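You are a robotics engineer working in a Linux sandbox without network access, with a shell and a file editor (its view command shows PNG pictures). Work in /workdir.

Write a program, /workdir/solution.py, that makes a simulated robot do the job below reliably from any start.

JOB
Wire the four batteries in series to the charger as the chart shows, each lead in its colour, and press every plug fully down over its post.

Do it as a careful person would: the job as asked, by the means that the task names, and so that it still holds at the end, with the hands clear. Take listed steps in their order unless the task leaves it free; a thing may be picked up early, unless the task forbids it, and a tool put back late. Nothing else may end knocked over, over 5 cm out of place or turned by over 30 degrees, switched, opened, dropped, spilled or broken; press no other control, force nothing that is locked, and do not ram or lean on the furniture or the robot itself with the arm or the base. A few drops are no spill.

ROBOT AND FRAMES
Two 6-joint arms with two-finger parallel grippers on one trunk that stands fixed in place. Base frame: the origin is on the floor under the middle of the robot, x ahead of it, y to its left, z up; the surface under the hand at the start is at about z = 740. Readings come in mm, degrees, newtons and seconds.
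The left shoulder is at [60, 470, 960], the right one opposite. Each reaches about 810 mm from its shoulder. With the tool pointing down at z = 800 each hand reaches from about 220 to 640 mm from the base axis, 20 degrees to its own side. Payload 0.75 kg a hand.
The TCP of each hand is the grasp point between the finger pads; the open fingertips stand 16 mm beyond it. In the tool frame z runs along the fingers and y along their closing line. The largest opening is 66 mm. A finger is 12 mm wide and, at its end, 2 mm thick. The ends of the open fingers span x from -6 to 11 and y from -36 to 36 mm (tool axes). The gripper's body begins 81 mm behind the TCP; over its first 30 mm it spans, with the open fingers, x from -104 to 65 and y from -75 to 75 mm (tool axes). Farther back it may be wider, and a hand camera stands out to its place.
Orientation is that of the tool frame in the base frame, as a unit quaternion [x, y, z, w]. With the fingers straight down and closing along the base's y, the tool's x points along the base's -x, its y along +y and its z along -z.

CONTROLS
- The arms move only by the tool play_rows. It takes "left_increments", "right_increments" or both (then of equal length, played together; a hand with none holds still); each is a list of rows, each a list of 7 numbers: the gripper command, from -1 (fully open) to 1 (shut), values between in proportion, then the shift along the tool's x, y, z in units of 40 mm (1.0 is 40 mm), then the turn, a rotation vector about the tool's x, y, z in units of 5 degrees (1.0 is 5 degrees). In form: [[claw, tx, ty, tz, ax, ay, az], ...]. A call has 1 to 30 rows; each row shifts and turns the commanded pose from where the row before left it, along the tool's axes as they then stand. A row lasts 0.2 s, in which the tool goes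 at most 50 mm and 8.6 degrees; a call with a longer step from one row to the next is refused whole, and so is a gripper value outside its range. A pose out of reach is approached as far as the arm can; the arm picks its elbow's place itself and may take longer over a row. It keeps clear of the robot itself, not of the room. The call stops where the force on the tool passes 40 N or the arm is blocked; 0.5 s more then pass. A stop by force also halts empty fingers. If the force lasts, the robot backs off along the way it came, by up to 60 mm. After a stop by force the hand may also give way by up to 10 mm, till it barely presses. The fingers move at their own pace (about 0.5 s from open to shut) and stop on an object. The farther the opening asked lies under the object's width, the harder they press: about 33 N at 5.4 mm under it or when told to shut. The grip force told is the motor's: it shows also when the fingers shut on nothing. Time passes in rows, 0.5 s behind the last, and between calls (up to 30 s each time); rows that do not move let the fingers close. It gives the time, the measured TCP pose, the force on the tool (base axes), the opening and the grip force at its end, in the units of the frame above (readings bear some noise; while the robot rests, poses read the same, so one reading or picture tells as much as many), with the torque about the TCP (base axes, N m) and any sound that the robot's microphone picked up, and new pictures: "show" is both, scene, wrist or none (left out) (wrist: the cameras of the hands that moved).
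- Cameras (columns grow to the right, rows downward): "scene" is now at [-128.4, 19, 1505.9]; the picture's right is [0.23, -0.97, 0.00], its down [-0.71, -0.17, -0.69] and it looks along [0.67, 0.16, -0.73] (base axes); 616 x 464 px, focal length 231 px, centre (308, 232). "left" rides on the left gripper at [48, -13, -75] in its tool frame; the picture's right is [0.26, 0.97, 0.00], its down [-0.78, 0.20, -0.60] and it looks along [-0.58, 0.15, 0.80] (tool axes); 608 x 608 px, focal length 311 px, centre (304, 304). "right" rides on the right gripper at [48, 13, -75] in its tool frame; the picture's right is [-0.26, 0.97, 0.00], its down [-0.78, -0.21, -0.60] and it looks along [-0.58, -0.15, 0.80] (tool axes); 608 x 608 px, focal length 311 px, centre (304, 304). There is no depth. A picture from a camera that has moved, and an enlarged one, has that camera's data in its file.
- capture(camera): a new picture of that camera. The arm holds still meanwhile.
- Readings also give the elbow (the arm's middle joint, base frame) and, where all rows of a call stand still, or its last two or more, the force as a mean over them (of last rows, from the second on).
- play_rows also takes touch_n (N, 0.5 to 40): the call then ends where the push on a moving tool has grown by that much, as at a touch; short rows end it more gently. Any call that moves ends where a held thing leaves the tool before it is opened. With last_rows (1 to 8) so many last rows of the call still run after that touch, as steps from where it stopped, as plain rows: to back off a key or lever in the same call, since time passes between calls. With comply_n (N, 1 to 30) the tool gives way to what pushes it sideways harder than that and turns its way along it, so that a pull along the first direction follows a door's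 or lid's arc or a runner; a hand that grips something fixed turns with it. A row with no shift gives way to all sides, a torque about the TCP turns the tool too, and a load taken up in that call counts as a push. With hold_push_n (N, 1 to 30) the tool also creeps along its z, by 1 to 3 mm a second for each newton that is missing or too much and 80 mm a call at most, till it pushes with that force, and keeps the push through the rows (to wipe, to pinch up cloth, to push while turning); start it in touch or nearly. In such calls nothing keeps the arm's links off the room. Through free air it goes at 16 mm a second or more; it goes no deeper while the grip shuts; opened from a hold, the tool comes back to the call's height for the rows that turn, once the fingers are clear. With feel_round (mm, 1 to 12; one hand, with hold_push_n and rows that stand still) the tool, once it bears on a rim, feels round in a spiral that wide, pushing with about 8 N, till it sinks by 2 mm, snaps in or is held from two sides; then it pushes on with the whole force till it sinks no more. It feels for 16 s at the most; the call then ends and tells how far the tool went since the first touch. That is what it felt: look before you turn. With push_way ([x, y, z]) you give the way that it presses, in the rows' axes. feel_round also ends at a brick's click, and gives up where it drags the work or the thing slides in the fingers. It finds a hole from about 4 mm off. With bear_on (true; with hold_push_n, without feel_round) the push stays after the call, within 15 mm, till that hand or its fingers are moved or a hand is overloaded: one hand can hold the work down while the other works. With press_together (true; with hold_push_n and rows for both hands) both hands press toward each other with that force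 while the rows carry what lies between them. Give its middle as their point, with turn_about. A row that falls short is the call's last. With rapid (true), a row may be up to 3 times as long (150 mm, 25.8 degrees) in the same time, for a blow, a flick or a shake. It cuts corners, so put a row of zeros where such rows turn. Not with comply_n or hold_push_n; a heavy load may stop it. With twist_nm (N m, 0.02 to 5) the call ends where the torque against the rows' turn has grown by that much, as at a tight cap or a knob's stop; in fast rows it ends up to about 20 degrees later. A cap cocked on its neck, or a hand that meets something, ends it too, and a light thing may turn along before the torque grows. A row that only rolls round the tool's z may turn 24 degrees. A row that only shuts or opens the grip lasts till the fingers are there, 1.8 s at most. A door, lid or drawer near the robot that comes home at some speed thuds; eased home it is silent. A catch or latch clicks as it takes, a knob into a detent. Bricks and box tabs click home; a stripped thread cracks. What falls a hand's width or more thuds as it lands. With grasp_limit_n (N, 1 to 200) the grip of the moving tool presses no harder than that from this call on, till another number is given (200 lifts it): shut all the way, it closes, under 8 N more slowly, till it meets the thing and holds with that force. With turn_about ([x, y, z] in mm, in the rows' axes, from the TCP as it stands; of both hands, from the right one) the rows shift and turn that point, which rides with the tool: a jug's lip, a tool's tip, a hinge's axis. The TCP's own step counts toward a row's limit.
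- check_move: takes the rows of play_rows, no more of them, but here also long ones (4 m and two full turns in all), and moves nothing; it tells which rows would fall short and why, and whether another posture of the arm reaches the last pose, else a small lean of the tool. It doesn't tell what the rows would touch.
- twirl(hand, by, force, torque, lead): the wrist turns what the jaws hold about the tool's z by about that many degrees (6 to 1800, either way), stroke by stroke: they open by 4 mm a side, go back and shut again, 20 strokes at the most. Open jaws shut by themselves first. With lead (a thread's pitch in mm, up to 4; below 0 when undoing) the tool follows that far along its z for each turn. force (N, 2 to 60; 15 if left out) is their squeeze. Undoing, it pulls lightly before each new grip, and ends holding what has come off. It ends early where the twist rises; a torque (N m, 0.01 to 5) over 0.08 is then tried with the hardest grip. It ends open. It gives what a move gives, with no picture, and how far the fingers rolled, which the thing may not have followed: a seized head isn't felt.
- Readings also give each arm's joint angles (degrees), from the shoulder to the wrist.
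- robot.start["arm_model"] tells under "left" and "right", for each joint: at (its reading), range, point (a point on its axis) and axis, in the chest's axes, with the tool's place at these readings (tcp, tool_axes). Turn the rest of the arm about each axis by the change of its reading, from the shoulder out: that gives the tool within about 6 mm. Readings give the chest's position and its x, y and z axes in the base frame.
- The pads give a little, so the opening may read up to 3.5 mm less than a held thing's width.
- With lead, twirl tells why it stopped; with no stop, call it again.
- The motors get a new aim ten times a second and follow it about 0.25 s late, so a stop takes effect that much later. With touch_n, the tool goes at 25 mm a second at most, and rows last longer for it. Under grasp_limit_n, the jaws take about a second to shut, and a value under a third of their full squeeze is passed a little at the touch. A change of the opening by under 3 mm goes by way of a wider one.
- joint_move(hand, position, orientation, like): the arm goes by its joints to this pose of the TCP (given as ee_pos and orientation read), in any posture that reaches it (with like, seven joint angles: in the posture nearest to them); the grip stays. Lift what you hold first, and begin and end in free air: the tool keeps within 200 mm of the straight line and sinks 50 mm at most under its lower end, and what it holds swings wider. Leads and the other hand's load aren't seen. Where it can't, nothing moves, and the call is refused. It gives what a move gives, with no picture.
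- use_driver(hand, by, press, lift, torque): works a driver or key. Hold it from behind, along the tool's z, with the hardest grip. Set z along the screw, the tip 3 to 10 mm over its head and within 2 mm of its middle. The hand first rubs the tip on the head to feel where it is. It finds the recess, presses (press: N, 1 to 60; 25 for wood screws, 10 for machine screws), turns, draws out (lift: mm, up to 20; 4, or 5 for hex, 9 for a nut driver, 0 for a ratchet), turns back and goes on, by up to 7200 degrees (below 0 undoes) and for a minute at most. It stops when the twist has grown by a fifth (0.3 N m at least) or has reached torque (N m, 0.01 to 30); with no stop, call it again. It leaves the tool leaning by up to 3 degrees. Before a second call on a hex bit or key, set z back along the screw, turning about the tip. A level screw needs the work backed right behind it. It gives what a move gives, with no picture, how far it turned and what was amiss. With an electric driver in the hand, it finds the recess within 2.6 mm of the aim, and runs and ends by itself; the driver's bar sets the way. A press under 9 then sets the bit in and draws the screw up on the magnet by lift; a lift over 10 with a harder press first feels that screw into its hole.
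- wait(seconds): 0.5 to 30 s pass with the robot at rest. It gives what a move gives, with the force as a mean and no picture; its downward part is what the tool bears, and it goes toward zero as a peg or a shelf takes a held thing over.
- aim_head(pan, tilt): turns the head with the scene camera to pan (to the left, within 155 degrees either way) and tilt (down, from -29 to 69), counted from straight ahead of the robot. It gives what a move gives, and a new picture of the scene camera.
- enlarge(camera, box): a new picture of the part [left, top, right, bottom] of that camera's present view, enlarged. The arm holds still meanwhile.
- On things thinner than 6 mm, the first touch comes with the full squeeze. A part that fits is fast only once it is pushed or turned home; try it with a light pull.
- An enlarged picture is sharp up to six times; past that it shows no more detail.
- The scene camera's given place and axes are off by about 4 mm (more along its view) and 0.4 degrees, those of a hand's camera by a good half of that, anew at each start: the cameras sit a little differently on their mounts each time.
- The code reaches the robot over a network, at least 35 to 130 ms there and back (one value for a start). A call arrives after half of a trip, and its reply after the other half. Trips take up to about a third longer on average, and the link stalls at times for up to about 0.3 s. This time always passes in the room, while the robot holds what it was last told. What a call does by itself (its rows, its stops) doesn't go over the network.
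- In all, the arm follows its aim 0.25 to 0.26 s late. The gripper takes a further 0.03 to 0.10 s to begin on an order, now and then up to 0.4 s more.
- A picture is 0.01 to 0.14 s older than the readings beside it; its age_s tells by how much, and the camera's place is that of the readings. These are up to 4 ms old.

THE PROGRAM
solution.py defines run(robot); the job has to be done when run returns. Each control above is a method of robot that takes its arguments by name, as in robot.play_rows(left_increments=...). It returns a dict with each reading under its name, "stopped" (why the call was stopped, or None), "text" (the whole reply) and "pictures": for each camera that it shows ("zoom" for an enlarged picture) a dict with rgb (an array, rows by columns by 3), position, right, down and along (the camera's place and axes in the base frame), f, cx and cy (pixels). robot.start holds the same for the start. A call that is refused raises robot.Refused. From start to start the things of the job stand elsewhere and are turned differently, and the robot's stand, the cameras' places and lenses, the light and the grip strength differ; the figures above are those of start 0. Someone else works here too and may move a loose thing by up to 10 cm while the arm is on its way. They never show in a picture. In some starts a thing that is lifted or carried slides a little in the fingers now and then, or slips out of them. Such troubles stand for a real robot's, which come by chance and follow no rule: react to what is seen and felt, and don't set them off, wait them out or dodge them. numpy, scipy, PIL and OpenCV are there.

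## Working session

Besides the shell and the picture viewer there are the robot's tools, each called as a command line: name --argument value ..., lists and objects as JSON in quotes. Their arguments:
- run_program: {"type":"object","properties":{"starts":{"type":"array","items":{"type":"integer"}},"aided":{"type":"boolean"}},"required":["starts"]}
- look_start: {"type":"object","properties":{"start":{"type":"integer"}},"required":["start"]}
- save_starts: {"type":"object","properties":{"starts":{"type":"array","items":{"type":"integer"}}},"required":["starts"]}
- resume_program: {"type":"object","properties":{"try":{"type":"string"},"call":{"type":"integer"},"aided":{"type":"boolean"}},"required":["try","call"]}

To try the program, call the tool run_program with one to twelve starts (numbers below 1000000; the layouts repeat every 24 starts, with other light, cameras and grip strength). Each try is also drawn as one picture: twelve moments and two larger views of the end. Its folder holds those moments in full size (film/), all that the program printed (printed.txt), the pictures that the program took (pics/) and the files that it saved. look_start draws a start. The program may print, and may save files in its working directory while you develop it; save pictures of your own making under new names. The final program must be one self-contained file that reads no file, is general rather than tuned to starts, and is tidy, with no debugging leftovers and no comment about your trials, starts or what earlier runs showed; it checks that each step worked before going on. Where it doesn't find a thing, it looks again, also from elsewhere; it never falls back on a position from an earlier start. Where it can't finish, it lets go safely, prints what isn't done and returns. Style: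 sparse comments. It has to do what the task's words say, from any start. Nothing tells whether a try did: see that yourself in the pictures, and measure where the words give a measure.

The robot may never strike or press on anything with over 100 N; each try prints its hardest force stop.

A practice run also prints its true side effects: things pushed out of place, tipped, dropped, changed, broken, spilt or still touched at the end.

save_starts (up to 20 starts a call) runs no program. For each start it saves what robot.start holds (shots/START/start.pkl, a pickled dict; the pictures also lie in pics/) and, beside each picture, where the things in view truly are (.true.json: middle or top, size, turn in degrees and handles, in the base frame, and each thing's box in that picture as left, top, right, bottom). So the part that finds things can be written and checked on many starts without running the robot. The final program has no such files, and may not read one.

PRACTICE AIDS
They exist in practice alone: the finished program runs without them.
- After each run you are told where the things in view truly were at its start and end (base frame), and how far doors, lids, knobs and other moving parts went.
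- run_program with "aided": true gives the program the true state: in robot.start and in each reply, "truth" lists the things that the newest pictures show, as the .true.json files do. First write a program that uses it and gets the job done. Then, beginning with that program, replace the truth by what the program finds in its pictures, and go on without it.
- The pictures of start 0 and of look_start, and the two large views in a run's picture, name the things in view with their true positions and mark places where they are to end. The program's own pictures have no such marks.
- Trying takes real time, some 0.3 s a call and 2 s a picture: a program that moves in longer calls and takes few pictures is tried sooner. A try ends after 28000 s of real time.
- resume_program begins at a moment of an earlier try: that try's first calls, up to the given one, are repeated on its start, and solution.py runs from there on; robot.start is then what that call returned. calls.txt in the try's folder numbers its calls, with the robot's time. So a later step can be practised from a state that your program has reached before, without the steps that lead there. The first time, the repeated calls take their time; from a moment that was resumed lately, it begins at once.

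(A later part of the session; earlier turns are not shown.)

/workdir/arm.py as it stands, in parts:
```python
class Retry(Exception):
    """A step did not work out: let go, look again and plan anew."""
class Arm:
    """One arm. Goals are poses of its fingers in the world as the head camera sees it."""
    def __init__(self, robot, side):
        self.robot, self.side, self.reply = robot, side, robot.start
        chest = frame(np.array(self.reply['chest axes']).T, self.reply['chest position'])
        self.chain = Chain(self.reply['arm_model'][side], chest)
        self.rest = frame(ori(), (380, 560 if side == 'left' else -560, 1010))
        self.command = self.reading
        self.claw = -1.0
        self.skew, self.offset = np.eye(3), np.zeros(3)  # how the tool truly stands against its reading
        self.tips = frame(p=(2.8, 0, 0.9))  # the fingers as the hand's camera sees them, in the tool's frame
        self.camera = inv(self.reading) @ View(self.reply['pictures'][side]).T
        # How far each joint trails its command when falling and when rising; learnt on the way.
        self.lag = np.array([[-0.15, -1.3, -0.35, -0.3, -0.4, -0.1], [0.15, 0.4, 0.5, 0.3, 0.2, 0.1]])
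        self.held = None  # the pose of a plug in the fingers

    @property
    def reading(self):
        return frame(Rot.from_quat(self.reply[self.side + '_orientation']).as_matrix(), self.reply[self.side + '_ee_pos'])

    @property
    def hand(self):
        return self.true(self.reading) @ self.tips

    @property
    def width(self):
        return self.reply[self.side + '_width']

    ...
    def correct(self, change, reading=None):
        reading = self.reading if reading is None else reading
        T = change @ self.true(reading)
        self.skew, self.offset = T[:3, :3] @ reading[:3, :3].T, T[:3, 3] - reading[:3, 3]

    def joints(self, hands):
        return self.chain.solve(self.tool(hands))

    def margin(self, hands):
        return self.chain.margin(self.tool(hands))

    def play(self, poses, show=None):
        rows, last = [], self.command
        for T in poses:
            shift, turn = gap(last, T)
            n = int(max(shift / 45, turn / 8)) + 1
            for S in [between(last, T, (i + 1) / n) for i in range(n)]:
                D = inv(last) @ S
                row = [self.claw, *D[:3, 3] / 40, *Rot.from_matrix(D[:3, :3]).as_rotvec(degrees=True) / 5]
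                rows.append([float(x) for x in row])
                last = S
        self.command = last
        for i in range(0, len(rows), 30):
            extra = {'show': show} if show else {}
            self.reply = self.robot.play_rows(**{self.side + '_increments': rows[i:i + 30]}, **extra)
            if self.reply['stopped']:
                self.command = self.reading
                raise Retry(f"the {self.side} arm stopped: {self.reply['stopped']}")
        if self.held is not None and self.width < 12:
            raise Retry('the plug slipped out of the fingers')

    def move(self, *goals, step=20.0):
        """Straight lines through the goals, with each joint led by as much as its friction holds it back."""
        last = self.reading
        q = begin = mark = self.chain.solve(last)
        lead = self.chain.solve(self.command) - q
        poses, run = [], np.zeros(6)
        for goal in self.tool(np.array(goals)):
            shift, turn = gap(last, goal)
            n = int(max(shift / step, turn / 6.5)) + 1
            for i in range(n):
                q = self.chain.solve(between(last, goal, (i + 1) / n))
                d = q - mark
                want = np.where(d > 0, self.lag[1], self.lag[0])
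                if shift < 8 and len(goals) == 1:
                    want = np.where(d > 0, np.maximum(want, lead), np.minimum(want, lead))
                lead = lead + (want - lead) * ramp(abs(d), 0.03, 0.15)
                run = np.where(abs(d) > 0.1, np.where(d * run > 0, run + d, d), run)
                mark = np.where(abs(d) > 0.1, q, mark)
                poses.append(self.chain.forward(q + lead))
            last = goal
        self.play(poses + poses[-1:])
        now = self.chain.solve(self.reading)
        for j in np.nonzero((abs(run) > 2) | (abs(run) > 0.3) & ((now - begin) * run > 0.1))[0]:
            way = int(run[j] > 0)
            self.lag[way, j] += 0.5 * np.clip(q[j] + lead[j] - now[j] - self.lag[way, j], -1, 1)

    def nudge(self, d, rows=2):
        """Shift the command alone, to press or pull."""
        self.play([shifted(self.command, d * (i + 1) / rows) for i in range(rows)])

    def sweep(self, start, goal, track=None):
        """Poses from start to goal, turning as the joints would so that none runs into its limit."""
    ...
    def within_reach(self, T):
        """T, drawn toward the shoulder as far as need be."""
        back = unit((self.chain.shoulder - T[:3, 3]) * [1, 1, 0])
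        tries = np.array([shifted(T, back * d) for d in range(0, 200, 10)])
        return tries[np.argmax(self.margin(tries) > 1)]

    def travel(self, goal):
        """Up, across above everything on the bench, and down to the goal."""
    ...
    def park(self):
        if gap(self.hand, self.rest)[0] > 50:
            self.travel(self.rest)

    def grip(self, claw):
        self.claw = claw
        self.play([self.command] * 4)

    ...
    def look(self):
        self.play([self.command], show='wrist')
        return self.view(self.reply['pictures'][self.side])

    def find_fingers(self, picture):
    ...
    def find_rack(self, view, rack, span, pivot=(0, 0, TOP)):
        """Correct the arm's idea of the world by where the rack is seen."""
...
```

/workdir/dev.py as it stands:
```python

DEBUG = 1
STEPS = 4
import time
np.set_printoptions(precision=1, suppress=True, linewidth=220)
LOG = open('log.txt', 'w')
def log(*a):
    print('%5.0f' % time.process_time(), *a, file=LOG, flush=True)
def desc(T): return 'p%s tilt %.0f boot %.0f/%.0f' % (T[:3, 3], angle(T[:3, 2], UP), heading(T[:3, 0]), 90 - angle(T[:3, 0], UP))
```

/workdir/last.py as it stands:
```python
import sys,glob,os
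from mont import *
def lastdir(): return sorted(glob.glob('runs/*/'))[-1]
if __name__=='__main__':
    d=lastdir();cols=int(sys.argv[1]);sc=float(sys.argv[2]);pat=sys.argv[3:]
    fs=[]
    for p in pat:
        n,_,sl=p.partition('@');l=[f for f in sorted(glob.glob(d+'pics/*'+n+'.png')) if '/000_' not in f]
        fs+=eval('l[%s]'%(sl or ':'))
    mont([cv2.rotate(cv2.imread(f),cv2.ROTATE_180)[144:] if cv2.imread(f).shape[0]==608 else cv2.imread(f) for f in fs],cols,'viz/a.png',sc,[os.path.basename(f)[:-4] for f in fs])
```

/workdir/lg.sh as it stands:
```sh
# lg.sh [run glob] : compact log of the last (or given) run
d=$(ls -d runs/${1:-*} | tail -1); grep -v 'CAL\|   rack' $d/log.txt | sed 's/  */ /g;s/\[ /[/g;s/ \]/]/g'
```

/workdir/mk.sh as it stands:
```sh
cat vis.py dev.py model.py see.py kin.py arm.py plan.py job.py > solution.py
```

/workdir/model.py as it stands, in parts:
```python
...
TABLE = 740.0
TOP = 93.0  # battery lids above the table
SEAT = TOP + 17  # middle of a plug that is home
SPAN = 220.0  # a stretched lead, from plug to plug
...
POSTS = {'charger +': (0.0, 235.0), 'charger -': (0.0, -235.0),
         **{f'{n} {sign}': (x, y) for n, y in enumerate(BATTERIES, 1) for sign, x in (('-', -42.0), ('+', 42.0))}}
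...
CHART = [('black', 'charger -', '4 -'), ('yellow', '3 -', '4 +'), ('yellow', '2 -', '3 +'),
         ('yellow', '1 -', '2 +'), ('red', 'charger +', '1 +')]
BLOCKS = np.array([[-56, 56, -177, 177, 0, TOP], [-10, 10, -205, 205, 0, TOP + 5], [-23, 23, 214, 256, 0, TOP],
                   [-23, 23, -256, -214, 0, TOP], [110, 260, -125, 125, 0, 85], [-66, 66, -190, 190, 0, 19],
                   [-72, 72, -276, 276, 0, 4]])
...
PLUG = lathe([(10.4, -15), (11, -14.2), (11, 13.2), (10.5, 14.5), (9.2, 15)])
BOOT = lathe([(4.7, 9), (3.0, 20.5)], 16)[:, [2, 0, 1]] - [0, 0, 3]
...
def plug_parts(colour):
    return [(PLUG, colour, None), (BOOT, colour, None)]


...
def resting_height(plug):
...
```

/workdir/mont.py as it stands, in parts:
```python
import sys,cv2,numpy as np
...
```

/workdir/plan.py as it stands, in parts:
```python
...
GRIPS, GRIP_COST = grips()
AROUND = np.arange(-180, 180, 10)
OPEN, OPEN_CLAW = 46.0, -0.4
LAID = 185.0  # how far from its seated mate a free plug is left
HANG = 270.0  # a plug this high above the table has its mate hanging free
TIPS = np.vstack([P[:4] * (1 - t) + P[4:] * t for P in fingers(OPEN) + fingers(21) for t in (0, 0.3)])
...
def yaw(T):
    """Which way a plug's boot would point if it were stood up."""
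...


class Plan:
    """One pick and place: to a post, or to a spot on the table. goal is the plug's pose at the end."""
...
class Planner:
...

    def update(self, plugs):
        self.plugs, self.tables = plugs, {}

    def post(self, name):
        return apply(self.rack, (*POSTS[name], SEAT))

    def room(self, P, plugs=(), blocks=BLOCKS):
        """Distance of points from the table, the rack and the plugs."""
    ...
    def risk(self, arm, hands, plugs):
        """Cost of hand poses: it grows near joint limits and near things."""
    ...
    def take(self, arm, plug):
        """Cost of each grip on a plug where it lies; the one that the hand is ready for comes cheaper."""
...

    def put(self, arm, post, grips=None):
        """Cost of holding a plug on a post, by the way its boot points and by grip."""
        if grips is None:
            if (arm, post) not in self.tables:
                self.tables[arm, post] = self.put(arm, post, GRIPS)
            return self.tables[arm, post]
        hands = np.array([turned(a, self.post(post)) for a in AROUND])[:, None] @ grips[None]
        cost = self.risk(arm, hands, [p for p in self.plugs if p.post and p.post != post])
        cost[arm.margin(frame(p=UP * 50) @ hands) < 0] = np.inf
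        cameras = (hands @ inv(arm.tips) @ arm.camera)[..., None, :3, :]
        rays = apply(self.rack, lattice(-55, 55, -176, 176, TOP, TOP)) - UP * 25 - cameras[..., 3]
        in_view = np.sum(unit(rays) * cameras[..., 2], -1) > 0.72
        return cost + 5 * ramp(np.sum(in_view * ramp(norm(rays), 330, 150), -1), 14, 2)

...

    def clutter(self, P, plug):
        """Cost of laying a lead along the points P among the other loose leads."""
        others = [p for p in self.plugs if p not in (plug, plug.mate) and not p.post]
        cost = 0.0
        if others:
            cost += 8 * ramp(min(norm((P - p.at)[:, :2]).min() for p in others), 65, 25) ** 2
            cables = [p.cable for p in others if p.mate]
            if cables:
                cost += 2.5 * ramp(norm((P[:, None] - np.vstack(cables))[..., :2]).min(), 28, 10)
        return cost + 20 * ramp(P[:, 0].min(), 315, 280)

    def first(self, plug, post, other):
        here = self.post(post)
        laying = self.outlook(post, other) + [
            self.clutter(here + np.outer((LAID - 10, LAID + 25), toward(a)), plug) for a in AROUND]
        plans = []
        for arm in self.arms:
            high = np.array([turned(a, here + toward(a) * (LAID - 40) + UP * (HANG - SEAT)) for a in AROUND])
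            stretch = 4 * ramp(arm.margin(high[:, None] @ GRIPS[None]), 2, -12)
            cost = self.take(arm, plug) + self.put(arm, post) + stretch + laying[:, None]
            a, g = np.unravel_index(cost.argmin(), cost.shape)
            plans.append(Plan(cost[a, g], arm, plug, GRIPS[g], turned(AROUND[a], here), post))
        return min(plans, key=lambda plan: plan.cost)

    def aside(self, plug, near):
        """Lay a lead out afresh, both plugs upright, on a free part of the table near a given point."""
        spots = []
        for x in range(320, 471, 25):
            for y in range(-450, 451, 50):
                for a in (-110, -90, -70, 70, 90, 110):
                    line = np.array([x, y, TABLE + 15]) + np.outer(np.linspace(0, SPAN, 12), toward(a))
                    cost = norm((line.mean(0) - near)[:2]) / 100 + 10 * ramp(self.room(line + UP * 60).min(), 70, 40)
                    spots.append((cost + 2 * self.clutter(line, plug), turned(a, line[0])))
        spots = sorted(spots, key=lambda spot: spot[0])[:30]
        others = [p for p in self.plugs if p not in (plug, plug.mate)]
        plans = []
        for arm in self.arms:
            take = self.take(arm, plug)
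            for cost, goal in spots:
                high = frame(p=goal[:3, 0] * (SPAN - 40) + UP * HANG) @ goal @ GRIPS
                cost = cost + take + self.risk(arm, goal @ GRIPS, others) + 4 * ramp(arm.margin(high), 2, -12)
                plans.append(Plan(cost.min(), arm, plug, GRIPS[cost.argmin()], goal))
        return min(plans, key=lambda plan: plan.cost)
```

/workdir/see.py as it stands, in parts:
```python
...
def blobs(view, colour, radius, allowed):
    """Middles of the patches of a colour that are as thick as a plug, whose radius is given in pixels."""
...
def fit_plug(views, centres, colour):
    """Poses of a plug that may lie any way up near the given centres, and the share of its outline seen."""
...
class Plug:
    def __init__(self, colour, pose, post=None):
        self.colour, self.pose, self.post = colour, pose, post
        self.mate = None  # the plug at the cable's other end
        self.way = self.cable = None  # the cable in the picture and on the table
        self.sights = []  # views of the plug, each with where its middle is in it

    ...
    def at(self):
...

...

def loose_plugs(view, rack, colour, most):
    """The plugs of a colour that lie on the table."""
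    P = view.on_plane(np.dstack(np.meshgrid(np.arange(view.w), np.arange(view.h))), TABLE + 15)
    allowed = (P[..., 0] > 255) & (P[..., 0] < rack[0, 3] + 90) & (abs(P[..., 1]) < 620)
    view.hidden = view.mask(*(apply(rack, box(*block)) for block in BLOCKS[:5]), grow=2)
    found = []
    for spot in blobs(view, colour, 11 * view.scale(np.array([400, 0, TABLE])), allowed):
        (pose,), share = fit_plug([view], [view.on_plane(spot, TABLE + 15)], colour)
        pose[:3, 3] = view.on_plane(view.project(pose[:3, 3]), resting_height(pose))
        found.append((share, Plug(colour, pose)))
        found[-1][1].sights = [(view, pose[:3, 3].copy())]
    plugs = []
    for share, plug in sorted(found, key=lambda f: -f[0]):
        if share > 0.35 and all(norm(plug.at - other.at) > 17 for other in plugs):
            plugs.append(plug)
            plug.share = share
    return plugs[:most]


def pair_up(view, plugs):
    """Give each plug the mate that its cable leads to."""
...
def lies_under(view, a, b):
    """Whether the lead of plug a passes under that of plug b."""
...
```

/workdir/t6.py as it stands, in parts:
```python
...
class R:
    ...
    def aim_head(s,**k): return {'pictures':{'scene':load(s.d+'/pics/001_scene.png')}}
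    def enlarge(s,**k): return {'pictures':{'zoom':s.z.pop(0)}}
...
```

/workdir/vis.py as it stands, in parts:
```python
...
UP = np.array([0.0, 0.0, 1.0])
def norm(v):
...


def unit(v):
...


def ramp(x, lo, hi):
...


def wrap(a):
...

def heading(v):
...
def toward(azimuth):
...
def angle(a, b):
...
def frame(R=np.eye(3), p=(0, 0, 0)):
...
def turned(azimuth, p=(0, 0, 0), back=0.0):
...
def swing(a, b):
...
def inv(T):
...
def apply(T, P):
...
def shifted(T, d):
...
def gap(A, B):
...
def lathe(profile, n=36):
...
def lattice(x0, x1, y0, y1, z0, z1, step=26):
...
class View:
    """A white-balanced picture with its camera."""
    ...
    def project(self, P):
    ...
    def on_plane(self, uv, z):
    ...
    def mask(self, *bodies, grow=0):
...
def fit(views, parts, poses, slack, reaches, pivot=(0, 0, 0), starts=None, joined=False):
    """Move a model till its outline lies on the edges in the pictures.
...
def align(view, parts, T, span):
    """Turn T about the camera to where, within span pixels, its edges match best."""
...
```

View /workdir/viz/a.png

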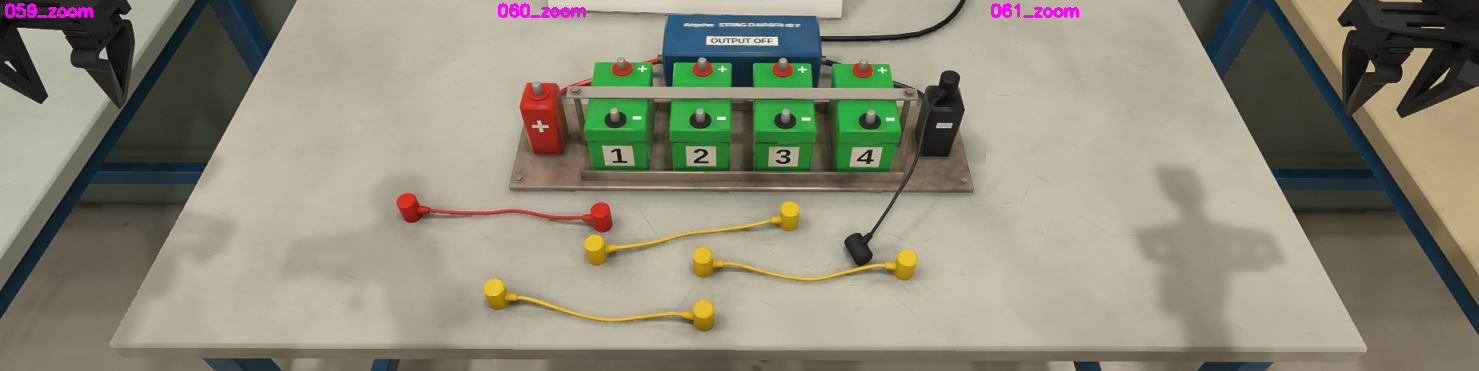

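```bash
cd /workdir && cp plan.py plan_v1.py && cp job.py job_v1.py && python3 - <<'E'
s=open('plan.py').read()
s=s.replace("""LAID = 185.0  # how far from its seated mate a free plug is left
""","""LANDING = 235.0  # this far from a post the free plug of a lead is set down,
LAID = 170.0  # and to this distance it is drawn, which stands it up
""")
s=s.replace("""    def update(self, plugs):
        self.plugs, self.tables = plugs, {}
""","""    def update(self, plugs):
        if [p for p in plugs if p.post] != [p for p in self.plugs if p.post]:
            self.tables = {}
        self.plugs = plugs
""")
a=s.index("    def put(self");b=s.index("    def clutter")
s=s[:a]+'''    def put(self, arm, post):
        """Cost of holding a plug on a post, by the way its boot points and by grip, and the wrist's winding."""
        if (arm, post) not in self.tables:
            hands = np.array([turned(a, self.post(post)) for a in AROUND])[:, None] @ GRIPS[None]
            cost = self.risk(arm, hands, [p for p in self.plugs if p.post and p.post != post])
            cost[arm.margin(frame(p=UP * 50) @ hands) < 0] = np.inf
            ok = np.isfinite(cost)
            cameras = (hands[ok] @ inv(arm.tips) @ arm.camera)[:, None, :3, :]
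            rays = apply(self.rack, lattice(-55, 55, -176, 176, TOP, TOP)) - UP * 25 - cameras[..., 3]
            in_view = np.sum(unit(rays) * cameras[..., 2], -1) > 0.72
            cost[ok] += 5 * ramp(np.sum(in_view * ramp(norm(rays), 330, 150), -1), 14, 2)
            self.tables[arm, post] = cost, arm.winding(hands)
        return self.tables[arm, post]

    def closing(self, arm, pose, anchor, post):
        """Cost of bringing a lead's second plug from pose to a post, the first being home at anchor."""
        cost, winding = self.put(arm, post)
        before, after = heading(anchor[:3, 3] - pose[:3, 3]), heading(anchor[:3, 3] - self.post(post))
        bow = wrap(AROUND - after)
        natural = wrap(after - before) + bow - wrap(yaw(pose) - before)
        best_bow = np.clip(-wrap(yaw(anchor) - after - 180), -55, 55)
        # The wrist has to turn the way that does not wind the cable up.
        unwound = abs(winding - arm.winding(pose @ GRIPS) - natural[:, None]) < 150
        return np.where(unwound, cost + (((bow - best_bow) / 45) ** 2)[:, None], np.inf)

    def second(self, plug, post):
        plans = []
        for arm in self.arms:
            cost = self.take(arm, plug) + self.closing(arm, plug.pose, plug.mate.pose, post)
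            a, g = np.unravel_index(cost.argmin(), cost.shape)
            plans.append(Plan(cost[a, g], arm, plug, GRIPS[g], turned(AROUND[a], self.post(post)), post))
        return min(plans, key=lambda plan: plan.cost)

    def outlook(self, post, other):
        """For each way that a lead may be laid from a post, the cost of taking its free plug on to the other."""
        if (post, other) not in self.tables:
            costs = np.full(len(AROUND), np.inf)
            arms = [arm for arm in self.arms if self.put(arm, other)[0].min() < 12]
            for i, a in enumerate(AROUND):
                anchor = turned(a, self.post(post))
                spot = np.append(apply(anchor, (LAID, 0, 0))[:2], TABLE + 17)
                if not arms or self.room(spot + UP * 70, (), BLOCKS[:5]) < 55 or spot[0] > self.rack[0, 3]:
                    continue
                ways = [min(np.min(GRIP_COST + self.risk(arm, pose @ GRIPS, [Plug(None, anchor)])
                                   + self.closing(arm, pose, anchor, other)) for arm in arms)
                        for pose in (turned(a + 180, spot, back) for back in (0, 25))]
                costs[i] = np.minimum(ways, 12) @ [0.7, 0.3]
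            beside = np.minimum(costs, 9)
            self.tables[post, other] = (2 * costs + np.roll(beside, 1) + np.roll(beside, -1)) / 4
        return self.tables[post, other]

'''+s[b:]
s=s.replace("""            self.clutter(here + np.outer((LAID - 10, LAID + 25), toward(a)), plug) for a in AROUND]""",
"""            self.clutter(here + np.outer(np.linspace(LAID, LANDING, 4), toward(a)), plug) for a in AROUND]""")
s=s.replace("toward(a) * (LAID - 40) + UP","toward(a) * (LANDING - 50) + UP")
s=s.replace("cost = self.take(arm, plug) + self.put(arm, post) + stretch + laying[:, None]","cost = self.take(arm, plug) + self.put(arm, post)[0] + stretch + laying[:, None]")
s=s.replace("""            high = np.array([turned(a, here + toward(a) * (LANDING - 50) + UP * (HANG - SEAT)) for a in AROUND])
            stretch = 4 * ramp(arm.margin(high[:, None] @ GRIPS[None]), 2, -12)
""","""            if (arm, post, HANG) not in self.tables:
                high = np.array([turned(a, here + toward(a) * (LANDING - 50) + UP * (HANG - SEAT)) for a in AROUND])
                self.tables[arm, post, HANG] = 4 * ramp(arm.margin(high[:, None] @ GRIPS[None]), 2, -12)
            stretch = self.tables[arm, post, HANG]
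""")
s=s.replace("20 * ramp(P[:, 0].min(), 315, 280)","20 * ramp(P[:, 0].min(), 330, 290)")
open('plan.py','w').write(s)
s=open('arm.py').read()
s=s.replace('''    def play(self, poses''','''    def winding(self, hands):
        """How far the hand is turned about the vertical, whole turns of the joints counted."""
        q = self.joints(hands)
        rough = q[..., 0] - q[..., 5]
        return rough + wrap(heading(hands[..., :3, 1]) - 90 - rough)

    def play(self, poses''')
open('arm.py','w').write(s)
E
sh mk.sh; python3 t6.py 'runs/013*'
```

```text
  9.8 runs/013_start26 plan right black p[ 377.9 -244.6  755.4] tilt 2 boot -56/2 -> 4 - boot -110 cost 1.4 grip az 180 tilt 30 [  21.5   43.9   98.6   37.4   49.6 -130.7]
 18.0 runs/013_start29 plan right black p[ 329.1 -379.   755.5] tilt 3 boot 91/-2 -> 4 - boot -120 cost 0.1 grip az 180 tilt 30 [ 37.2  38.1 113.9 -33.9  52.5 153.9]
 30.3 runs/013_start31 plan right yellow p[396.7   9.1 755. ] tilt 0 boot -103/-0 -> [ 370. -450.  755.] boot 70 cost 2.5 grip az 180 tilt 30 [ 50.6  57.2  71.2  28.8  27.  -49.1]
 39.0 runs/013_start38 plan right black p[ 492.7 -383.2  755.8] tilt 5 boot 96/-3 -> 4 - boot -100 cost 0.4 grip az 180 tilt 30 [ 25.5  52.2  83.  -37.8  59.6 134.1]
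 48.3 runs/013_start43 plan right black p[ 456.3 -446.3  755.5] tilt 3 boot 94/-1 -> 4 - boot -130 cost 0.8 grip az 180 tilt 30 [ 19.1  45.7  93.5 -39.2  54.8 132.2]
 57.9 runs/013_start47 plan right black p[ 348.2 -311.5  755.3] tilt 1 boot 76/-0 -> 4 - boot -140 cost 1.5 grip az 180 tilt 30 [ 40.1  45.3  96.6 -20.6  64.2 157.4]
 57.9 charger - 4 - {-180: 0.0, -170: 0.3, -160: 1.2, -150: 2.8, -140: 4.2, -130: 4.6, -120: 4.8, -110: 5.0, -100: 5.2, -90: 6.2, 140: 3.3, 150: 0.9, 160: 0.3, 170: 0.0}
 59.3 3 - 4 + {-180: 3.3, -170: 3.3, -160: 3.3, -150: 3.1, -140: 2.5, -130: 2.2, -120: 4.3, 140: 7.0, 150: 5.6, 160: 4.6, 170: 3.8}
 61.1 2 - 3 + {-180: 5.4, -170: 4.8, -160: 4.4, -150: 4.4, -140: 4.4, -130: 4.2, -120: 5.4, 150: 8.8, 160: 7.3, 170: 6.1}
 62.9 1 - 2 + {-180: 0.5, -170: 0.5, -160: 0.6, -150: 0.8, -140: 1.5, -130: 3.2, -120: 6.0, 90: 7.4, 100: 5.3, 110: 3.0, 120: 2.0, 130: 2.5, 140: 3.2, 150: 2.5, 160: 1.2, 170: 0.6}
 64.2 charger + 1 + {-180: 0.0, -170: 0.0, -160: 0.5, -150: 1.8, -140: 4.4, 100: 2.7, 110: 1.7, 120: 4.1, 130: 5.1, 140: 4.3, 150: 2.8, 160: 1.2, 170: 0.3}
 64.2 4 - charger - {-180: 0.7, -170: 0.8, -160: 1.1, -150: 1.6, -140: 1.5, -130: 1.2, -120: 0.9, -110: 0.6, -100: 0.3, -90: 2.4, 120: 5.2, 130: 2.5, 140: 1.2, 150: 0.8, 160: 0.7, 170: 0.7}
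```

```bash
cd /workdir && python3 - <<'E'
s=open('see.py').read()
s=s.replace("""        self.colour, self.pose, self.post = colour, pose, post
""","""        self.colour, self.pose, self.post = colour, pose, post
        self.firm = False  # seen to be fully down on its post
""")
s=s.replace('''def loose_plugs(''','''def standing_proud(view, plug):
    """How far above its seat a plug on a post stands, or None if it is not there."""
    core = view.mask(apply(plug.pose, lathe([(4, -12), (4, 8)]))) > view.hidden
    if core.any() and view.map[plug.colour][core].mean() < 0.55:
        return None
    reach = int(np.clip(4 * view.scale(plug.at), 4, 14))
    (seen,), score = fit([view], plug_parts(plug.colour), [plug.pose], (4, 2), (reach, reach // 2, 3, 2, 2), joined=True)
    ray = unit(plug.at - view.eye)
    across = UP - 0.94 * ray[2] * ray
    log('   proud', plug.post, '%.1f' % (across @ (seen[:3, 3] - plug.at) / across[2]), seen[:3, 3] - plug.at, score[0], 'core %.2f' % view.map[plug.colour][core].mean())
    return across @ (seen[:3, 3] - plug.at) / across[2]


def loose_plugs(''')
open('see.py','w').write(s)

s=open('arm.py').read()
s=s.replace("""        self.held = None  # the pose of a plug in the fingers
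""","""        self.held = None  # the pose of a plug in the fingers
        self.trail = []  # the way that it has been carried
""")
s=s.replace("""        self.play(poses + poses[-1:])
""","""        if self.held is not None:
            self.trail += goals
        self.play(poses + poses[-1:])
""")
s=s.replace('''    @property
    def push(self):
        return self.reply[self.side + '_ft_force'][2]
''','''    @property
    def force(self):
        return np.array(self.reply[self.side + '_ft_force'])
''')
open('arm.py','w').write(s)
E
cat > job.py <<'E'

# ---------------------------------------------------------------- the job

def hovering(hand, height):
    return shifted(hand, height * unit(UP - hand[:3, 2]))


class Job:
    def __init__(self, robot):
        self.robot = robot
        self.arms = [Arm(robot, 'left'), Arm(robot, 'right')]
        self.home = {}  # post -> the plug on it
        self.plugs = []
        self.rack = self.bench = self.planner = None

    def undone(self):
        return [post for _, *posts in CHART for post in posts if not (post in self.home and self.home[post].firm)]

    # ------------------------------------------------------------ looking

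    def overview(self):
        """The bench from the head, joined from three enlarged pictures."""
        head = self.head
        far, near = head.project(np.array([[660, 0, TABLE + 140], [250, 0, TABLE]]))
        top, bottom = int(far[1]), int(near[1])
        width = min(int(np.ceil((bottom - top) * head.w / head.h)), head.w // 3)
        lefts = (head.w - 3 * width) // 2 + width * np.arange(3)
        tiles = [self.robot.enlarge(camera='scene', box=[int(x), top, int(x + width), bottom])['pictures']['zoom']
                 for x in lefts]
        return View({**tiles[0], 'rgb': np.hstack([tile['rgb'] for tile in tiles])})

    def prepare(self):
        """Find the rack, and learn where the fingers and the hands truly are."""
        self.head = View(self.robot.aim_head(pan=0, tilt=50)['pictures']['scene'])
        for arm in self.arms:
            arm.find_fingers(self.robot.start['pictures'][arm.side])
        firsts = [arm.view(self.robot.start['pictures'][arm.side]) for arm in self.arms]
        for arm in self.arms:
            arm.park()
        view = self.overview()
        seen = find_rack(view)
        self.rack = turned(heading(seen[:3, 0]), view.on_plane(view.project(seen[:3, 3]), TABLE))
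        self.levelled = self.rack @ inv(seen) @ view.T
        for arm, first in zip(self.arms, firsts):
            arm.find_rack(first, self.rack, 45)
        self.planner = Planner(self.arms, self.rack)
        return view

    def survey(self, view=None):
        for arm in self.arms:
            arm.park()
        view = self.bench = view or self.overview()
        view.T = self.levelled
        for post, plug in list(self.home.items()):
            plug.mate = None
            proud = standing_proud(view, plug)
            if proud is None:
                del self.home[post]
        open_ends = [self.home[a] if a in self.home else self.home[b] for _, a, b in CHART
                     if (a in self.home) != (b in self.home)]
        loose = []
        for colour in ('red', 'yellow', 'black'):
            missing = sum(post not in self.home for c, *posts in CHART if c == colour for post in posts)
            if missing:
                loose += loose_plugs(view, self.rack, colour, missing)
        pair_up(view, loose + open_ends)
        self.plugs = list(self.home.values()) + loose
        self.planner.update(self.plugs)
        log('survey', *('%s%s%.2f/%.0f%s' % (p.colour[0], p.at[:2].round().astype(int), p.share, angle(p.pose[:3, 2], UP), '' if p.mate else '?') for p in loose))
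        for p in loose:
            if p.mate and p.mate.post: log('  FREE', p.mate.post, 'D %.0f az %.0f' % (norm((p.at - p.mate.at)[:2]), heading(p.at - p.mate.at)), desc(p.pose))

    def inspect(self, arm, plug):
        """Look at a plug from above it, and settle which way it lies."""
        view = arm.look()
        if plug.post:
            return self.bearings(arm, view, plug.post, 45)
        scale = view.scale(plug.at)
        expected = view.project(plug.at)
        allowed = cv2.circle(np.zeros_like(view.hidden), tuple(map(int, expected)), int(45 * scale), 1, -1)
        spots = blobs(view, plug.colour, 11 * scale, allowed)
        if not spots:
            raise Retry(f'the {plug.colour} plug is no longer where it was')
        spot = min(spots, key=lambda uv: norm(uv - expected))
        centre = view.eye + view.ray(spot) * norm(plug.at - view.eye)
        plug.sights = plug.sights[:1] + plug.sights[1:][-1:] + [(view, centre)]
        poses, share = fit_plug(*zip(*plug.sights), plug.colour)
        log('  inspect %.2f' % share, desc(poses[-1]), 'off', poses[-1][:3, 3] - plug.at)
        if share < 0.35 or norm(poses[-1][:3, 3] - plug.at) > 28:
            raise Retry(f'the {plug.colour} plug is no longer where it was')
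        plug.pose[:3, :3] = poses[-1][:3, :3]
        plug.pose[2, 3] = resting_height(plug.pose)
        arm.correct(frame(p=plug.at - poses[-1][:3, 3]))

    def bearings(self, arm, view, post, span):
        view.hidden |= view.mask(*(apply(p.pose, PLUG) for p in self.home.values()), grow=2)
        if not any(arm.find_rack(view, self.rack, s, (*POSTS[post], TOP)) for s in (span, 60)):
            raise Retry('the rack is not in sight')

    def see_held(self, arm, view, colour):
        """Follow the plug in the fingers, where it may have slid or turned."""
        parts, last = plug_parts(colour), arm.hand @ arm.held
        (seen,), ((hits, n),) = fit([view], parts, [last], (2, 5), (12, 8, 5, 3, 2, 2), joined=True)
        if hits < 0.62 * n:
            starts = [align(view, parts, arm.hand @ turned(0, back=a) @ arm.held, 40) for a in (-30, -15, 0, 15, 30)]
            fits = [fit([view], parts, [last], (5, 15), (12, 8, 5, 3, 2, 2), starts=[T], joined=True) for T in starts]
            (seen,), ((hits, n),) = max(fits, key=lambda found: found[1][0] @ [1, -0.62])
        held = inv(arm.hand) @ seen
        log('  held', held[:3, 3], held[:3, 2] * 57.3, '%.0f/%.0f' % (hits, n))
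        if hits >= 0.62 * n:
            arm.held = held
        view.hidden |= view.mask(*(apply(arm.hand @ arm.held, P) for P in (PLUG, BOOT)), grow=2)

    def sight(self, plan, span=0):
        """The held plug in the frame of its seat, as the hand's camera sees the two."""
        arm = plan.arm
        view = arm.look()
        self.see_held(arm, view, plan.plug.colour)
        self.bearings(arm, view, plan.post, span)
        D = inv(frame(p=plan.goal[:3, 3])) @ arm.hand @ arm.held
        log('  foot', apply(D, (0, 0, -15)) + [0, 0, 15], 'lean', D[:2, 2] * 57.3, 'F', arm.force)
        return D

    # ------------------------------------------------------------ choosing

    def above(self, plug):
        """The loose leads that lie on this plug's lead."""
        return [p for p in self.plugs if p.mate and not p.post and not p.mate.post and p not in (plug, plug.mate)
                and lies_under(self.bench, plug, p)]

    def choose(self):
        planner = self.planner
        for plug in self.home.values():
            if not plug.firm:
                return planner.again(plug)
        colour, *posts = next(link for link in CHART if not all(post in self.home for post in link[1:]))
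        for post, other in (posts, posts[::-1]):
            if post in self.home:
                mate = self.home[post].mate
                plan = mate and planner.second(mate, other)
                if plan and plan.cost < 15:
                    return plan
                return planner.first(self.home[post], post, other)
        ends = [p for p in self.plugs if p.colour == colour and not p.post]
        free = [p for p in ends if not (p.mate and self.above(p))]
        orders = [(a, b) for a, b in (posts, posts[::-1]) if POSTS[a][0] <= 0]
        plans = [planner.first(p, *order) for p in free for order in orders]
        for plan in plans:
            # Leads are used up from the right, as the posts are.
            plan.cost += (plan.plug.at[1] + (plan.plug.mate or plan.plug).at[1]) / 300 if colour == 'yellow' else 0
        plan = min(plans, key=lambda plan: plan.cost, default=None)
        if plan and plan.cost < 20:
            return plan
        if free:
            plans = [planner.aside(p, planner.post(posts[0]) * [0.72, 0.7, 1]) for p in free]
        else:
            plans = [planner.aside(p, (p.at + p.mate.at) / 2) for end in ends for p in self.above(end)]
        plan = min(plans, key=lambda plan: plan.cost, default=None)
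        if not plan or plan.cost == np.inf:
            raise Retry(f'no way to take a {colour} lead')
        return plan

    # ------------------------------------------------------------ handling

    def approach(self):
        """Go above the next plug and look, till the look bears the plan out."""
        plan = self.choose()
        for _ in range(5):
            arm, plug = plan.arm, plan.plug
            log('PLAN', arm.side, plug.colour, desc(plug.pose), '->', plan.post or plan.goal[:3, 3], 'boot %.0f' % yaw(plan.goal), 'cost %.1f' % plan.cost, 'grip az %.0f tilt %.0f' % (heading(-plan.grip[:3, 0]), np.degrees(np.arcsin(-plan.grip[2, 0]))), arm.joints(plug.pose @ plan.grip).round())
            for other in self.arms:
                if other is not arm:
                    other.park()
            arm.claw = OPEN_CLAW
            arm.travel(hovering(plug.pose @ plan.grip, 70))
            self.inspect(arm, plug)
            plan = self.choose()
            if plan.arm is arm and plan.plug is plug and gap(arm.hand, plug.pose @ plan.grip)[1] < 22:
                return plan
        raise Retry(f'no good view of the {plug.colour} plug')

    def pick(self, plan):
        arm, plug = plan.arm, plan.plug
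        parts = plug_parts(plug.colour)
        for height in (28, 0, 0, 0, 0):
            arm.move(hovering(plug.pose @ plan.grip, height), step=10)
            view = arm.look()
            if plug.post:
                self.bearings(arm, view, plug.post, 20)
            else:
                (seen,), ((hits, n),) = fit([view], parts, [plug.pose], (6, 3), (14, 10, 8, 5, 3, 2, 2),
                                            starts=[align(view, parts, plug.pose, 25)], joined=True)
                if hits < 0.35 * n:
                    raise Retry(f'lost sight of the {plug.colour} plug')
                arm.correct(frame(p=plug.at - seen[:3, 3]))
                plug.pose[:3, :3] = seen[:3, :3]
            miss = (inv(plug.pose @ plan.grip) @ arm.hand)[:3, 3]
            log('  near', height, plug.post or '%.0f/%.0f' % (hits, n), desc(plug.pose), 'miss', miss)
            if not height and norm(miss) < 3:
                break
        arm.grip(1)
        log('  width', arm.width)
        if not 17 < arm.width < 25:
            raise Retry(f'the fingers missed the {plug.colour} plug')
        arm.held = inv(arm.hand) @ plug.pose
        arm.held[:3, :3] = swing(arm.held[:3, 2], arm.held[:3, 2] * [1, 0, 1]) @ arm.held[:3, :3]
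        arm.held[1, 3] = 0
        arm.trail = [arm.hand]

    def lift(self, plan):
        arm, plug = plan.arm, plan.plug
        plug.firm = False
        arm.move(shifted(arm.hand, UP * 35), step=8)
        self.see_held(arm, arm.look(), plug.colour)

    def lay(self, plan, end, landing):
        """Lift the lead till its free plug hangs, set that down and draw it along till the held one is at end."""
        arm, plug = plan.arm, plan.plug
        start = arm.hand
        tail = plug.mate.at if plug.mate else plug.at + plug.pose[:3, 0] * 180
        back = unit((plug.at - tail) * [1, 1, 0])
        radius = min(norm(plug.at - tail), 205)
        rise = [tail + radius * (back * np.cos(a) + UP * np.sin(a)) for a in np.radians((25, 42, 60, 77))]
        rise = [p for p in rise if p[2] > start[2, 3]] + [np.append((tail + 45 * back)[:2], TABLE + HANG)]
        lift = [arm.within_reach(frame(start[:3, :3], p)) for p in rise]

        def holding(p):
            return arm.within_reach(frame(plan.goal[:3, :3], p) @ inv(arm.held))

        over = apply(plan.goal, (landing - 50, 0, 0))[:2]
        arm.move(*lift, *arm.sweep(lift[-1], holding(np.append(over, TABLE + HANG))), step=25)
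        if plan.post:
            self.sight(plan, 45)
        arm.move(*(holding(p) for p in np.linspace(np.append(over, TABLE + 220), end, 5)), step=14)

    def carry(self, plan):
        """Take a lead's second plug up and round the first, to above its post."""
        arm, anchor = plan.arm, plan.plug.mate.at
        start, end = arm.hand, shifted(plan.goal, UP * 70) @ inv(arm.held)
        out, to = start[:3, 3] - anchor, end[:3, 3] - anchor
        way = unit(out * [1, 1, 0])
        lift = [frame(start[:3, :3], anchor + way * min(s, out @ way) + UP * h) for s, h in ((160, -10), (125, 80))]
        lift = [arm.within_reach(T) for T in lift if T[2, 3] > start[2, 3]] or [start]
        out = lift[-1][:3, 3] - anchor

        def track(t):
            flat = toward(heading(out) + t * wrap(heading(to) - heading(out)))
            return anchor + flat * ((1 - t) * norm(out[:2]) + t * norm(to[:2])) + UP * ((1 - t) * out[2] + t * to[2])

        arm.move(*lift, *arm.sweep(lift[-1], end, track), step=18)
        self.sight(plan, 45)

    def mount(self, plan):
        """Lower the held plug over the tip of its post."""
        arm = plan.arm

        def lower(height, aim, span=0):
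            arm.move(shifted(plan.goal, (*aim, height)) @ inv(arm.held), step=6)
            return apply(self.sight(plan, span), (0, 0, -15)) - (*aim, -15)

        for aim in [(0, 0)] * 3 + [(2.5, 0), (-2.5, 0), (0, 2.5), (0, -2.5)]:
            lower(31, aim, 25)
            lower(24, aim)
            if norm(lower(18.5, aim)[:2]) < 2.5 and lower(7, aim)[2] < 11.5:
                return
        raise Retry(f'the {plan.plug.colour} plug does not go onto {plan.post}')

    def press(self, plan):
        """Push the held plug home, let go of it, and see that it is fully down."""
        arm, plug = plan.arm, plan.plug
        plug.pose, plug.post = turned(yaw(arm.hand @ arm.held), plan.goal[:3, 3]), plan.post
        self.home[plan.post] = plug
        for limit in (24, 29, 32):
            level = arm.reading[2, 3] - (arm.hand @ arm.held)[2, 3] + plug.at[2]
            notes = []
            for _ in range(16):
                arm.nudge(-UP * np.clip((limit - arm.force[2]) / 2, 2, 6))
                notes.append('%.1f/%.0f' % (arm.reading[2, 3] - level, arm.force[2]) + ('*' if 'click' in arm.reply['text'] else ''))
                if arm.force[2] > limit or norm(arm.force) > 35:
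                    break
            log('  press', *notes, arm.force)
            self.let_go(arm)
            view = arm.look()
            hidden = view.hidden.copy()
            self.bearings(arm, view, plan.post, 10)
            view.hidden = hidden
            proud = standing_proud(view, plug)
            if proud is None:
                raise Retry(f'the {plug.colour} plug did not stay on {plan.post}')
            plug.firm = proud < 1.8
            if plug.firm:
                return
            self.pick(plan)

    def let_go(self, arm):
        if arm.command[2, 3] < arm.reading[2, 3] - 4:
            arm.nudge(UP * (arm.reading[2, 3] - arm.command[2, 3] - 3))
        arm.held = None
        arm.grip(OPEN_CLAW)

    def step(self):
        plan = self.approach()
        arm, plug = plan.arm, plan.plug
        loose = plug.post and not plug.firm
        self.pick(plan)
        if loose:
            self.press(plan)
        elif plan.post:
            self.lift(plan)
            if plug.mate and plug.mate.post:
                self.carry(plan)
            else:
                self.lay(plan, apply(plan.goal, (20, 0, 30)), LANDING)
            self.mount(plan)
            self.press(plan)
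        else:
            self.lift(plan)
            self.lay(plan, apply(plan.goal, (0, 0, 12)), SPAN + 40)
            arm.move(shifted(plan.goal, UP) @ inv(arm.held), step=5)
        self.let_go(arm)
        arm.move(hovering(arm.hand, 40), step=10)

    def recover(self):
        """Put back what is held by the way it came, and raise the hands."""
        for arm in self.arms:
            trail, arm.held = arm.trail if arm.held is not None and arm.width > 12 else [], None
            if trail:
                arm.move(shifted(arm.hand, UP * 25), *(T for T in trail[::-1] if T[2, 3] > TABLE + SEAT + 25), *trail[1::-1])
            if gap(arm.hand, arm.rest)[0] > 50:
                self.let_go(arm)
                arm.move(arm.within_reach(hovering(arm.hand, 40)), step=10)


def run(robot):
    job = Job(robot)
    job.survey(job.prepare())
    for _ in range(STEPS):
        if not job.undone():
            break
        try:
            job.step()
        except Retry as trouble:
            print('Starting the step anew:', trouble)
            log('RETRY', trouble)
            job.recover()
        job.survey()
    print('Not done:', job.undone())
E
python3 - <<'E'
s=open('/workdir/plan.py').read()
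s=s.replace('''    def aside(self''','''    def again(self, plug):
        """Press a plug on a post once more."""
        a = abs(wrap(AROUND - yaw(plug.pose))).argmin()
        costs = [GRIP_COST + self.put(arm, plug.post)[0][a] for arm in self.arms]
        return min((Plan(cost.min(), arm, plug, GRIPS[cost.argmin()], plug.pose, plug.post)
                    for arm, cost in zip(self.arms, costs)), key=lambda plan: plan.cost)

    def aside(self''')
open('/workdir/plan.py','w').write(s)
E
sed -i 's/STEPS = 4/STEPS = 14/' dev.py; sh mk.sh; python3 t6.py 'runs/013_start26' | head -1
```

```text
 10.8 runs/013_start26 plan right black p[ 377.9 -244.6  755.4] tilt 2 boot -56/2 -> 4 - boot -110 cost 1.4 grip az 180 tilt 30 [  21.5   43.9   98.6   37.4   49.6 -130.7]
```

run_program --starts '[26]'

```text
start 26: the program ran to its end; ended at 403 s after 177 calls; force stops 0; side effects: none; picture: runs/016_start26/film.png
truly, at the start (base frame, mm): red lead middle [447.0, 259.0, 746.0]; red plug middle [448.0, 365.0, 755.0], turned -93.0 degrees; red plug middle [437.0, 154.0, 755.0], turned 87.0 degrees; yellow lead middle [318.0, 140.0, 746.0]; yellow plug middle [334.0, 244.0, 755.0], turned -96.0 degrees; yellow plug middle [310.0, 35.0, 755.0], turned 84.0 degrees; yellow lead middle [419.0, 45.0, 746.0]; yellow plug middle [392.0, 147.0, 755.0], turned -77.0 degrees; yellow plug middle [438.0, -59.0, 755.0], turned 103.0 degrees; yellow lead middle [370.0, -77.0, 746.0]; yellow plug middle [376.0, 28.0, 755.0], turned -91.0 degrees; yellow plug middle [374.0, -183.0, 755.0], turned 89.0 degrees; black lead middle [449.0, -339.0, 746.0]; black plug middle [384.0, -256.0, 755.0], turned -55.0 degrees; black plug middle [506.0, -428.0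, 755.0], turned 125.0 degrees
truly, at the end (base frame, mm): red lead middle [447.0, 259.0, 746.0]; red plug middle [448.0, 365.0, 755.0], turned -93.0 degrees; red plug middle [437.0, 154.0, 755.0], turned 87.0 degrees; yellow lead middle [318.0, 140.0, 746.0]; yellow plug middle [334.0, 244.0, 755.0], turned -96.0 degrees; yellow plug middle [310.0, 35.0, 755.0], turned 84.0 degrees; yellow lead middle [419.0, 45.0, 746.0]; yellow plug middle [392.0, 147.0, 755.0], turned -77.0 degrees; yellow plug middle [438.0, -59.0, 755.0], turned 103.0 degrees; yellow lead middle [370.0, -77.0, 746.0]; yellow plug middle [376.0, 28.0, 755.0], turned -91.0 degrees; yellow plug middle [374.0, -183.0, 755.0], turned 89.0 degrees; black lead middle [519.0, -246.0, 804.0]; black plug middle [512.0, -157.0, 850.0], turned -97.0 degrees; black plug middle [494.0, -329.0, 754.0], turned 43.0 degrees
Starting the step anew: the black plug is no longer where it was
Starting the step anew: the black plug is no longer where it was
Starting the step anew: the black plug is no longer where it was
Starting the step anew: the black plug is no longer where it was
Starting the step anew: the black plug is no longer where it was
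Starting the step anew: the black plug is no longer where it was
Starting the step anew: the black plug is no longer where it was
Starting the step anew: the black plug is no longer where it was
Starting the step anew: the black plug is no longer where it was
Starting the step anew: the black plug is no longer where it was
Starting the step anew: the black plug is no longer where it was
Starting the step anew: the black plug is no longer where it was
Starting the step anew: the black plug is no longer where it was
Not done: ['charger -', '3 -', '4 +', '2 -', '3 +', '1 -', '2 +', 'charger +', '1 +']
```

```bash
cd /workdir; sh lg.sh | head -40; python3 last.py 3 0.8 zoom@3:6; cp viz/a.png viz/b.png; python3 last.py 4 0.6 right@0:16
```

```text
 1 tips left [1.7 -0.9 -0.] [[251.2 388.]]
 1 tips right [1.5 -0.9 -1.1] [[262.2 405.]]
 4 survey r[443 376]0.80/4 r[432 157]0.78/3 y[306 37]0.81/1 y[330 256]0.80/2 y[370 -179]0.79/1 y[372 40]0.79/2 y[387 158]0.79/2 y[435 -56]0.78/2 b[378 -245]0.79/2 b[505 -423]0.78/4
 9 PLAN right black p[378.1 -244.7 755.3] tilt 2 boot -16/2 -> 4 - boot -100 cost 0.3 grip az 180 tilt 30 [26. 51. 83. 15. 67. -146.]
 10 inspect 0.75 p[364.2 -245.3 749.2] tilt 1 boot -53/1 off [-13.9 -0.6 -6.2]
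 10 near 28 79/96 p[378.1 -244.7 755.3] tilt 2 boot -52/-0 miss [-8.3 2.6 -24.6]
 10 near 0 73/113 p[378.1 -244.7 755.3] tilt 2 boot -53/-1 miss [-1.1 -1.5 -0.3]
 10 width 20.7
 10 held [3.4 0.3 8.1] [-24. 1.3 -52.] 46/72
 10 held [3.5 0. 8.] [-23. 0.1 -52.5] 54/73
 11 foot [-33.8 -186.9 162.6] lean [-1.2 -2.3] F [10.7 0.7 0.9]
 11 held [3.6 -0.1 8.] [-22.9 -0. -52.5] 59/74
 11 foot [-1.6 0.7 27.1] lean [1.5 0.3] F [-10.4 -5.4 -0.9]
 11 held [3.6 -0.1 7.9] [-23. -0.5 -52.5] 55/74
 11 foot [1.3 0.8 22.5] lean [0.3 0.3] F [10.9 5.7 -2.1]
 12 held [3.6 -0.1 7.8] [-23.5 -0.8 -52.3] 46/74
 12 foot [0.2 -0.5 17.1] lean [-0.2 0.3] F [13.1 7.8 -2.4]
 12 held [3.2 -0. 8.7] [-23. 0.2 -52.5] 35/74
 12 foot [0.1 0.4 9.4] lean [-0.4 0.1] F [0.9 1.3 6.3]
 12 press 5.7/6 3.8/11 -0.2/14 -1.4/21 -2.5/20 -6.0/19 -7.3/20 -7.3/24 -7.4/26 [-15.5 -11.2 25.7]
 13 proud 4 - -2.2 [0.7 -2.5 -0.7] [46.8 124.] core 1.00
 13 proud 4 - -1.1 [-0.4 -0.1 -0.8] [21.4 41.] core 0.99
 15 survey r[443 376]0.80/3 r[432 157]0.78/2 y[306 37]0.81/1 y[330 256]0.80/2 y[370 -180]0.79/1 y[372 40]0.79/2 y[387 158]0.78/2 y[435 -56]0.78/2 b[486 -323]0.76/84
 15 FREE 4 - D 180 az -98 p[485.9 -322.7 752.6] tilt 84 boot 43/15
 15 PLAN right black p[485.9 -322.7 752.6] tilt 84 boot 43/15 -> charger - boot -180 cost 12.9 grip az -70 tilt -30 [43. 58. 92. -73. 63. 138.]
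 15 inspect 0.73 p[503.2 -307.6 765.4] tilt 90 boot 45/36 off [17.3 15.2 12.8]
 15 PLAN right black p[485.9 -322.7 751.1] tilt 90 boot 45/36 -> charger - boot -180 cost 6.4 grip az -130 tilt 55 [9. 67. 51. 21. 86. 49.]
 16 inspect 0.72 p[467.3 -345.9 734.2] tilt 89 boot 45/36 off [-18.6 -23.2 -16.9]
 16 RETRY the black plug is no longer where it was
 16 proud 4 - -1.1 [-0.4 -0.1 -0.8] [21.5 41.] core 0.99
 19 survey r[443 376]0.80/4 r[432 157]0.78/2 y[306 37]0.81/1 y[330 256]0.80/2 y[370 -179]0.79/1 y[387 158]0.79/2 y[372 40]0.79/2 y[435 -56]0.78/2 b[486 -323]0.76/84
 19 FREE 4 - D 180 az -98 p[485.9 -322.7 752.6] tilt 84 boot 43/15
 19 PLAN right black p[485.9 -322.7 752.6] tilt 84 boot 43/15 -> charger - boot -180 cost 12.9 grip az -70 tilt -30 [43. 58. 87. -70. 64. 132.]
 19 inspect 0.72 p[485.8 -323.8 751.1] tilt 89 boot 45/36 off [-0.1 -1.1 -1.6]
 19 PLAN right black p[485.9 -322.7 751.1] tilt 89 boot 45/36 -> charger - boot -180 cost 6.4 grip az -130 tilt 55 [9. 67. 51. 21. 86. 48.]
 20 inspect 0.73 p[467.4 -344.9 734.3] tilt 90 boot 44/36 off [-18.5 -22.2 -16.9]
 20 RETRY the black plug is no longer where it was
 20 proud 4 - -1.1 [-0.4 -0.1 -0.7] [21.7 41.] core 0.99
 23 survey r[443 376]0.80/3 r[432 157]0.78/2 y[306 37]0.80/1 y[330 256]0.80/2 y[370 -180]0.79/1 y[372 40]0.79/2 y[435 -56]0.78/2 y[387 158]0.78/2 b[486 -323]0.76/84
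 23 FREE 4 - D 180 az -98 p[485.9 -322.7 752.6] tilt 84 boot 43/15
```

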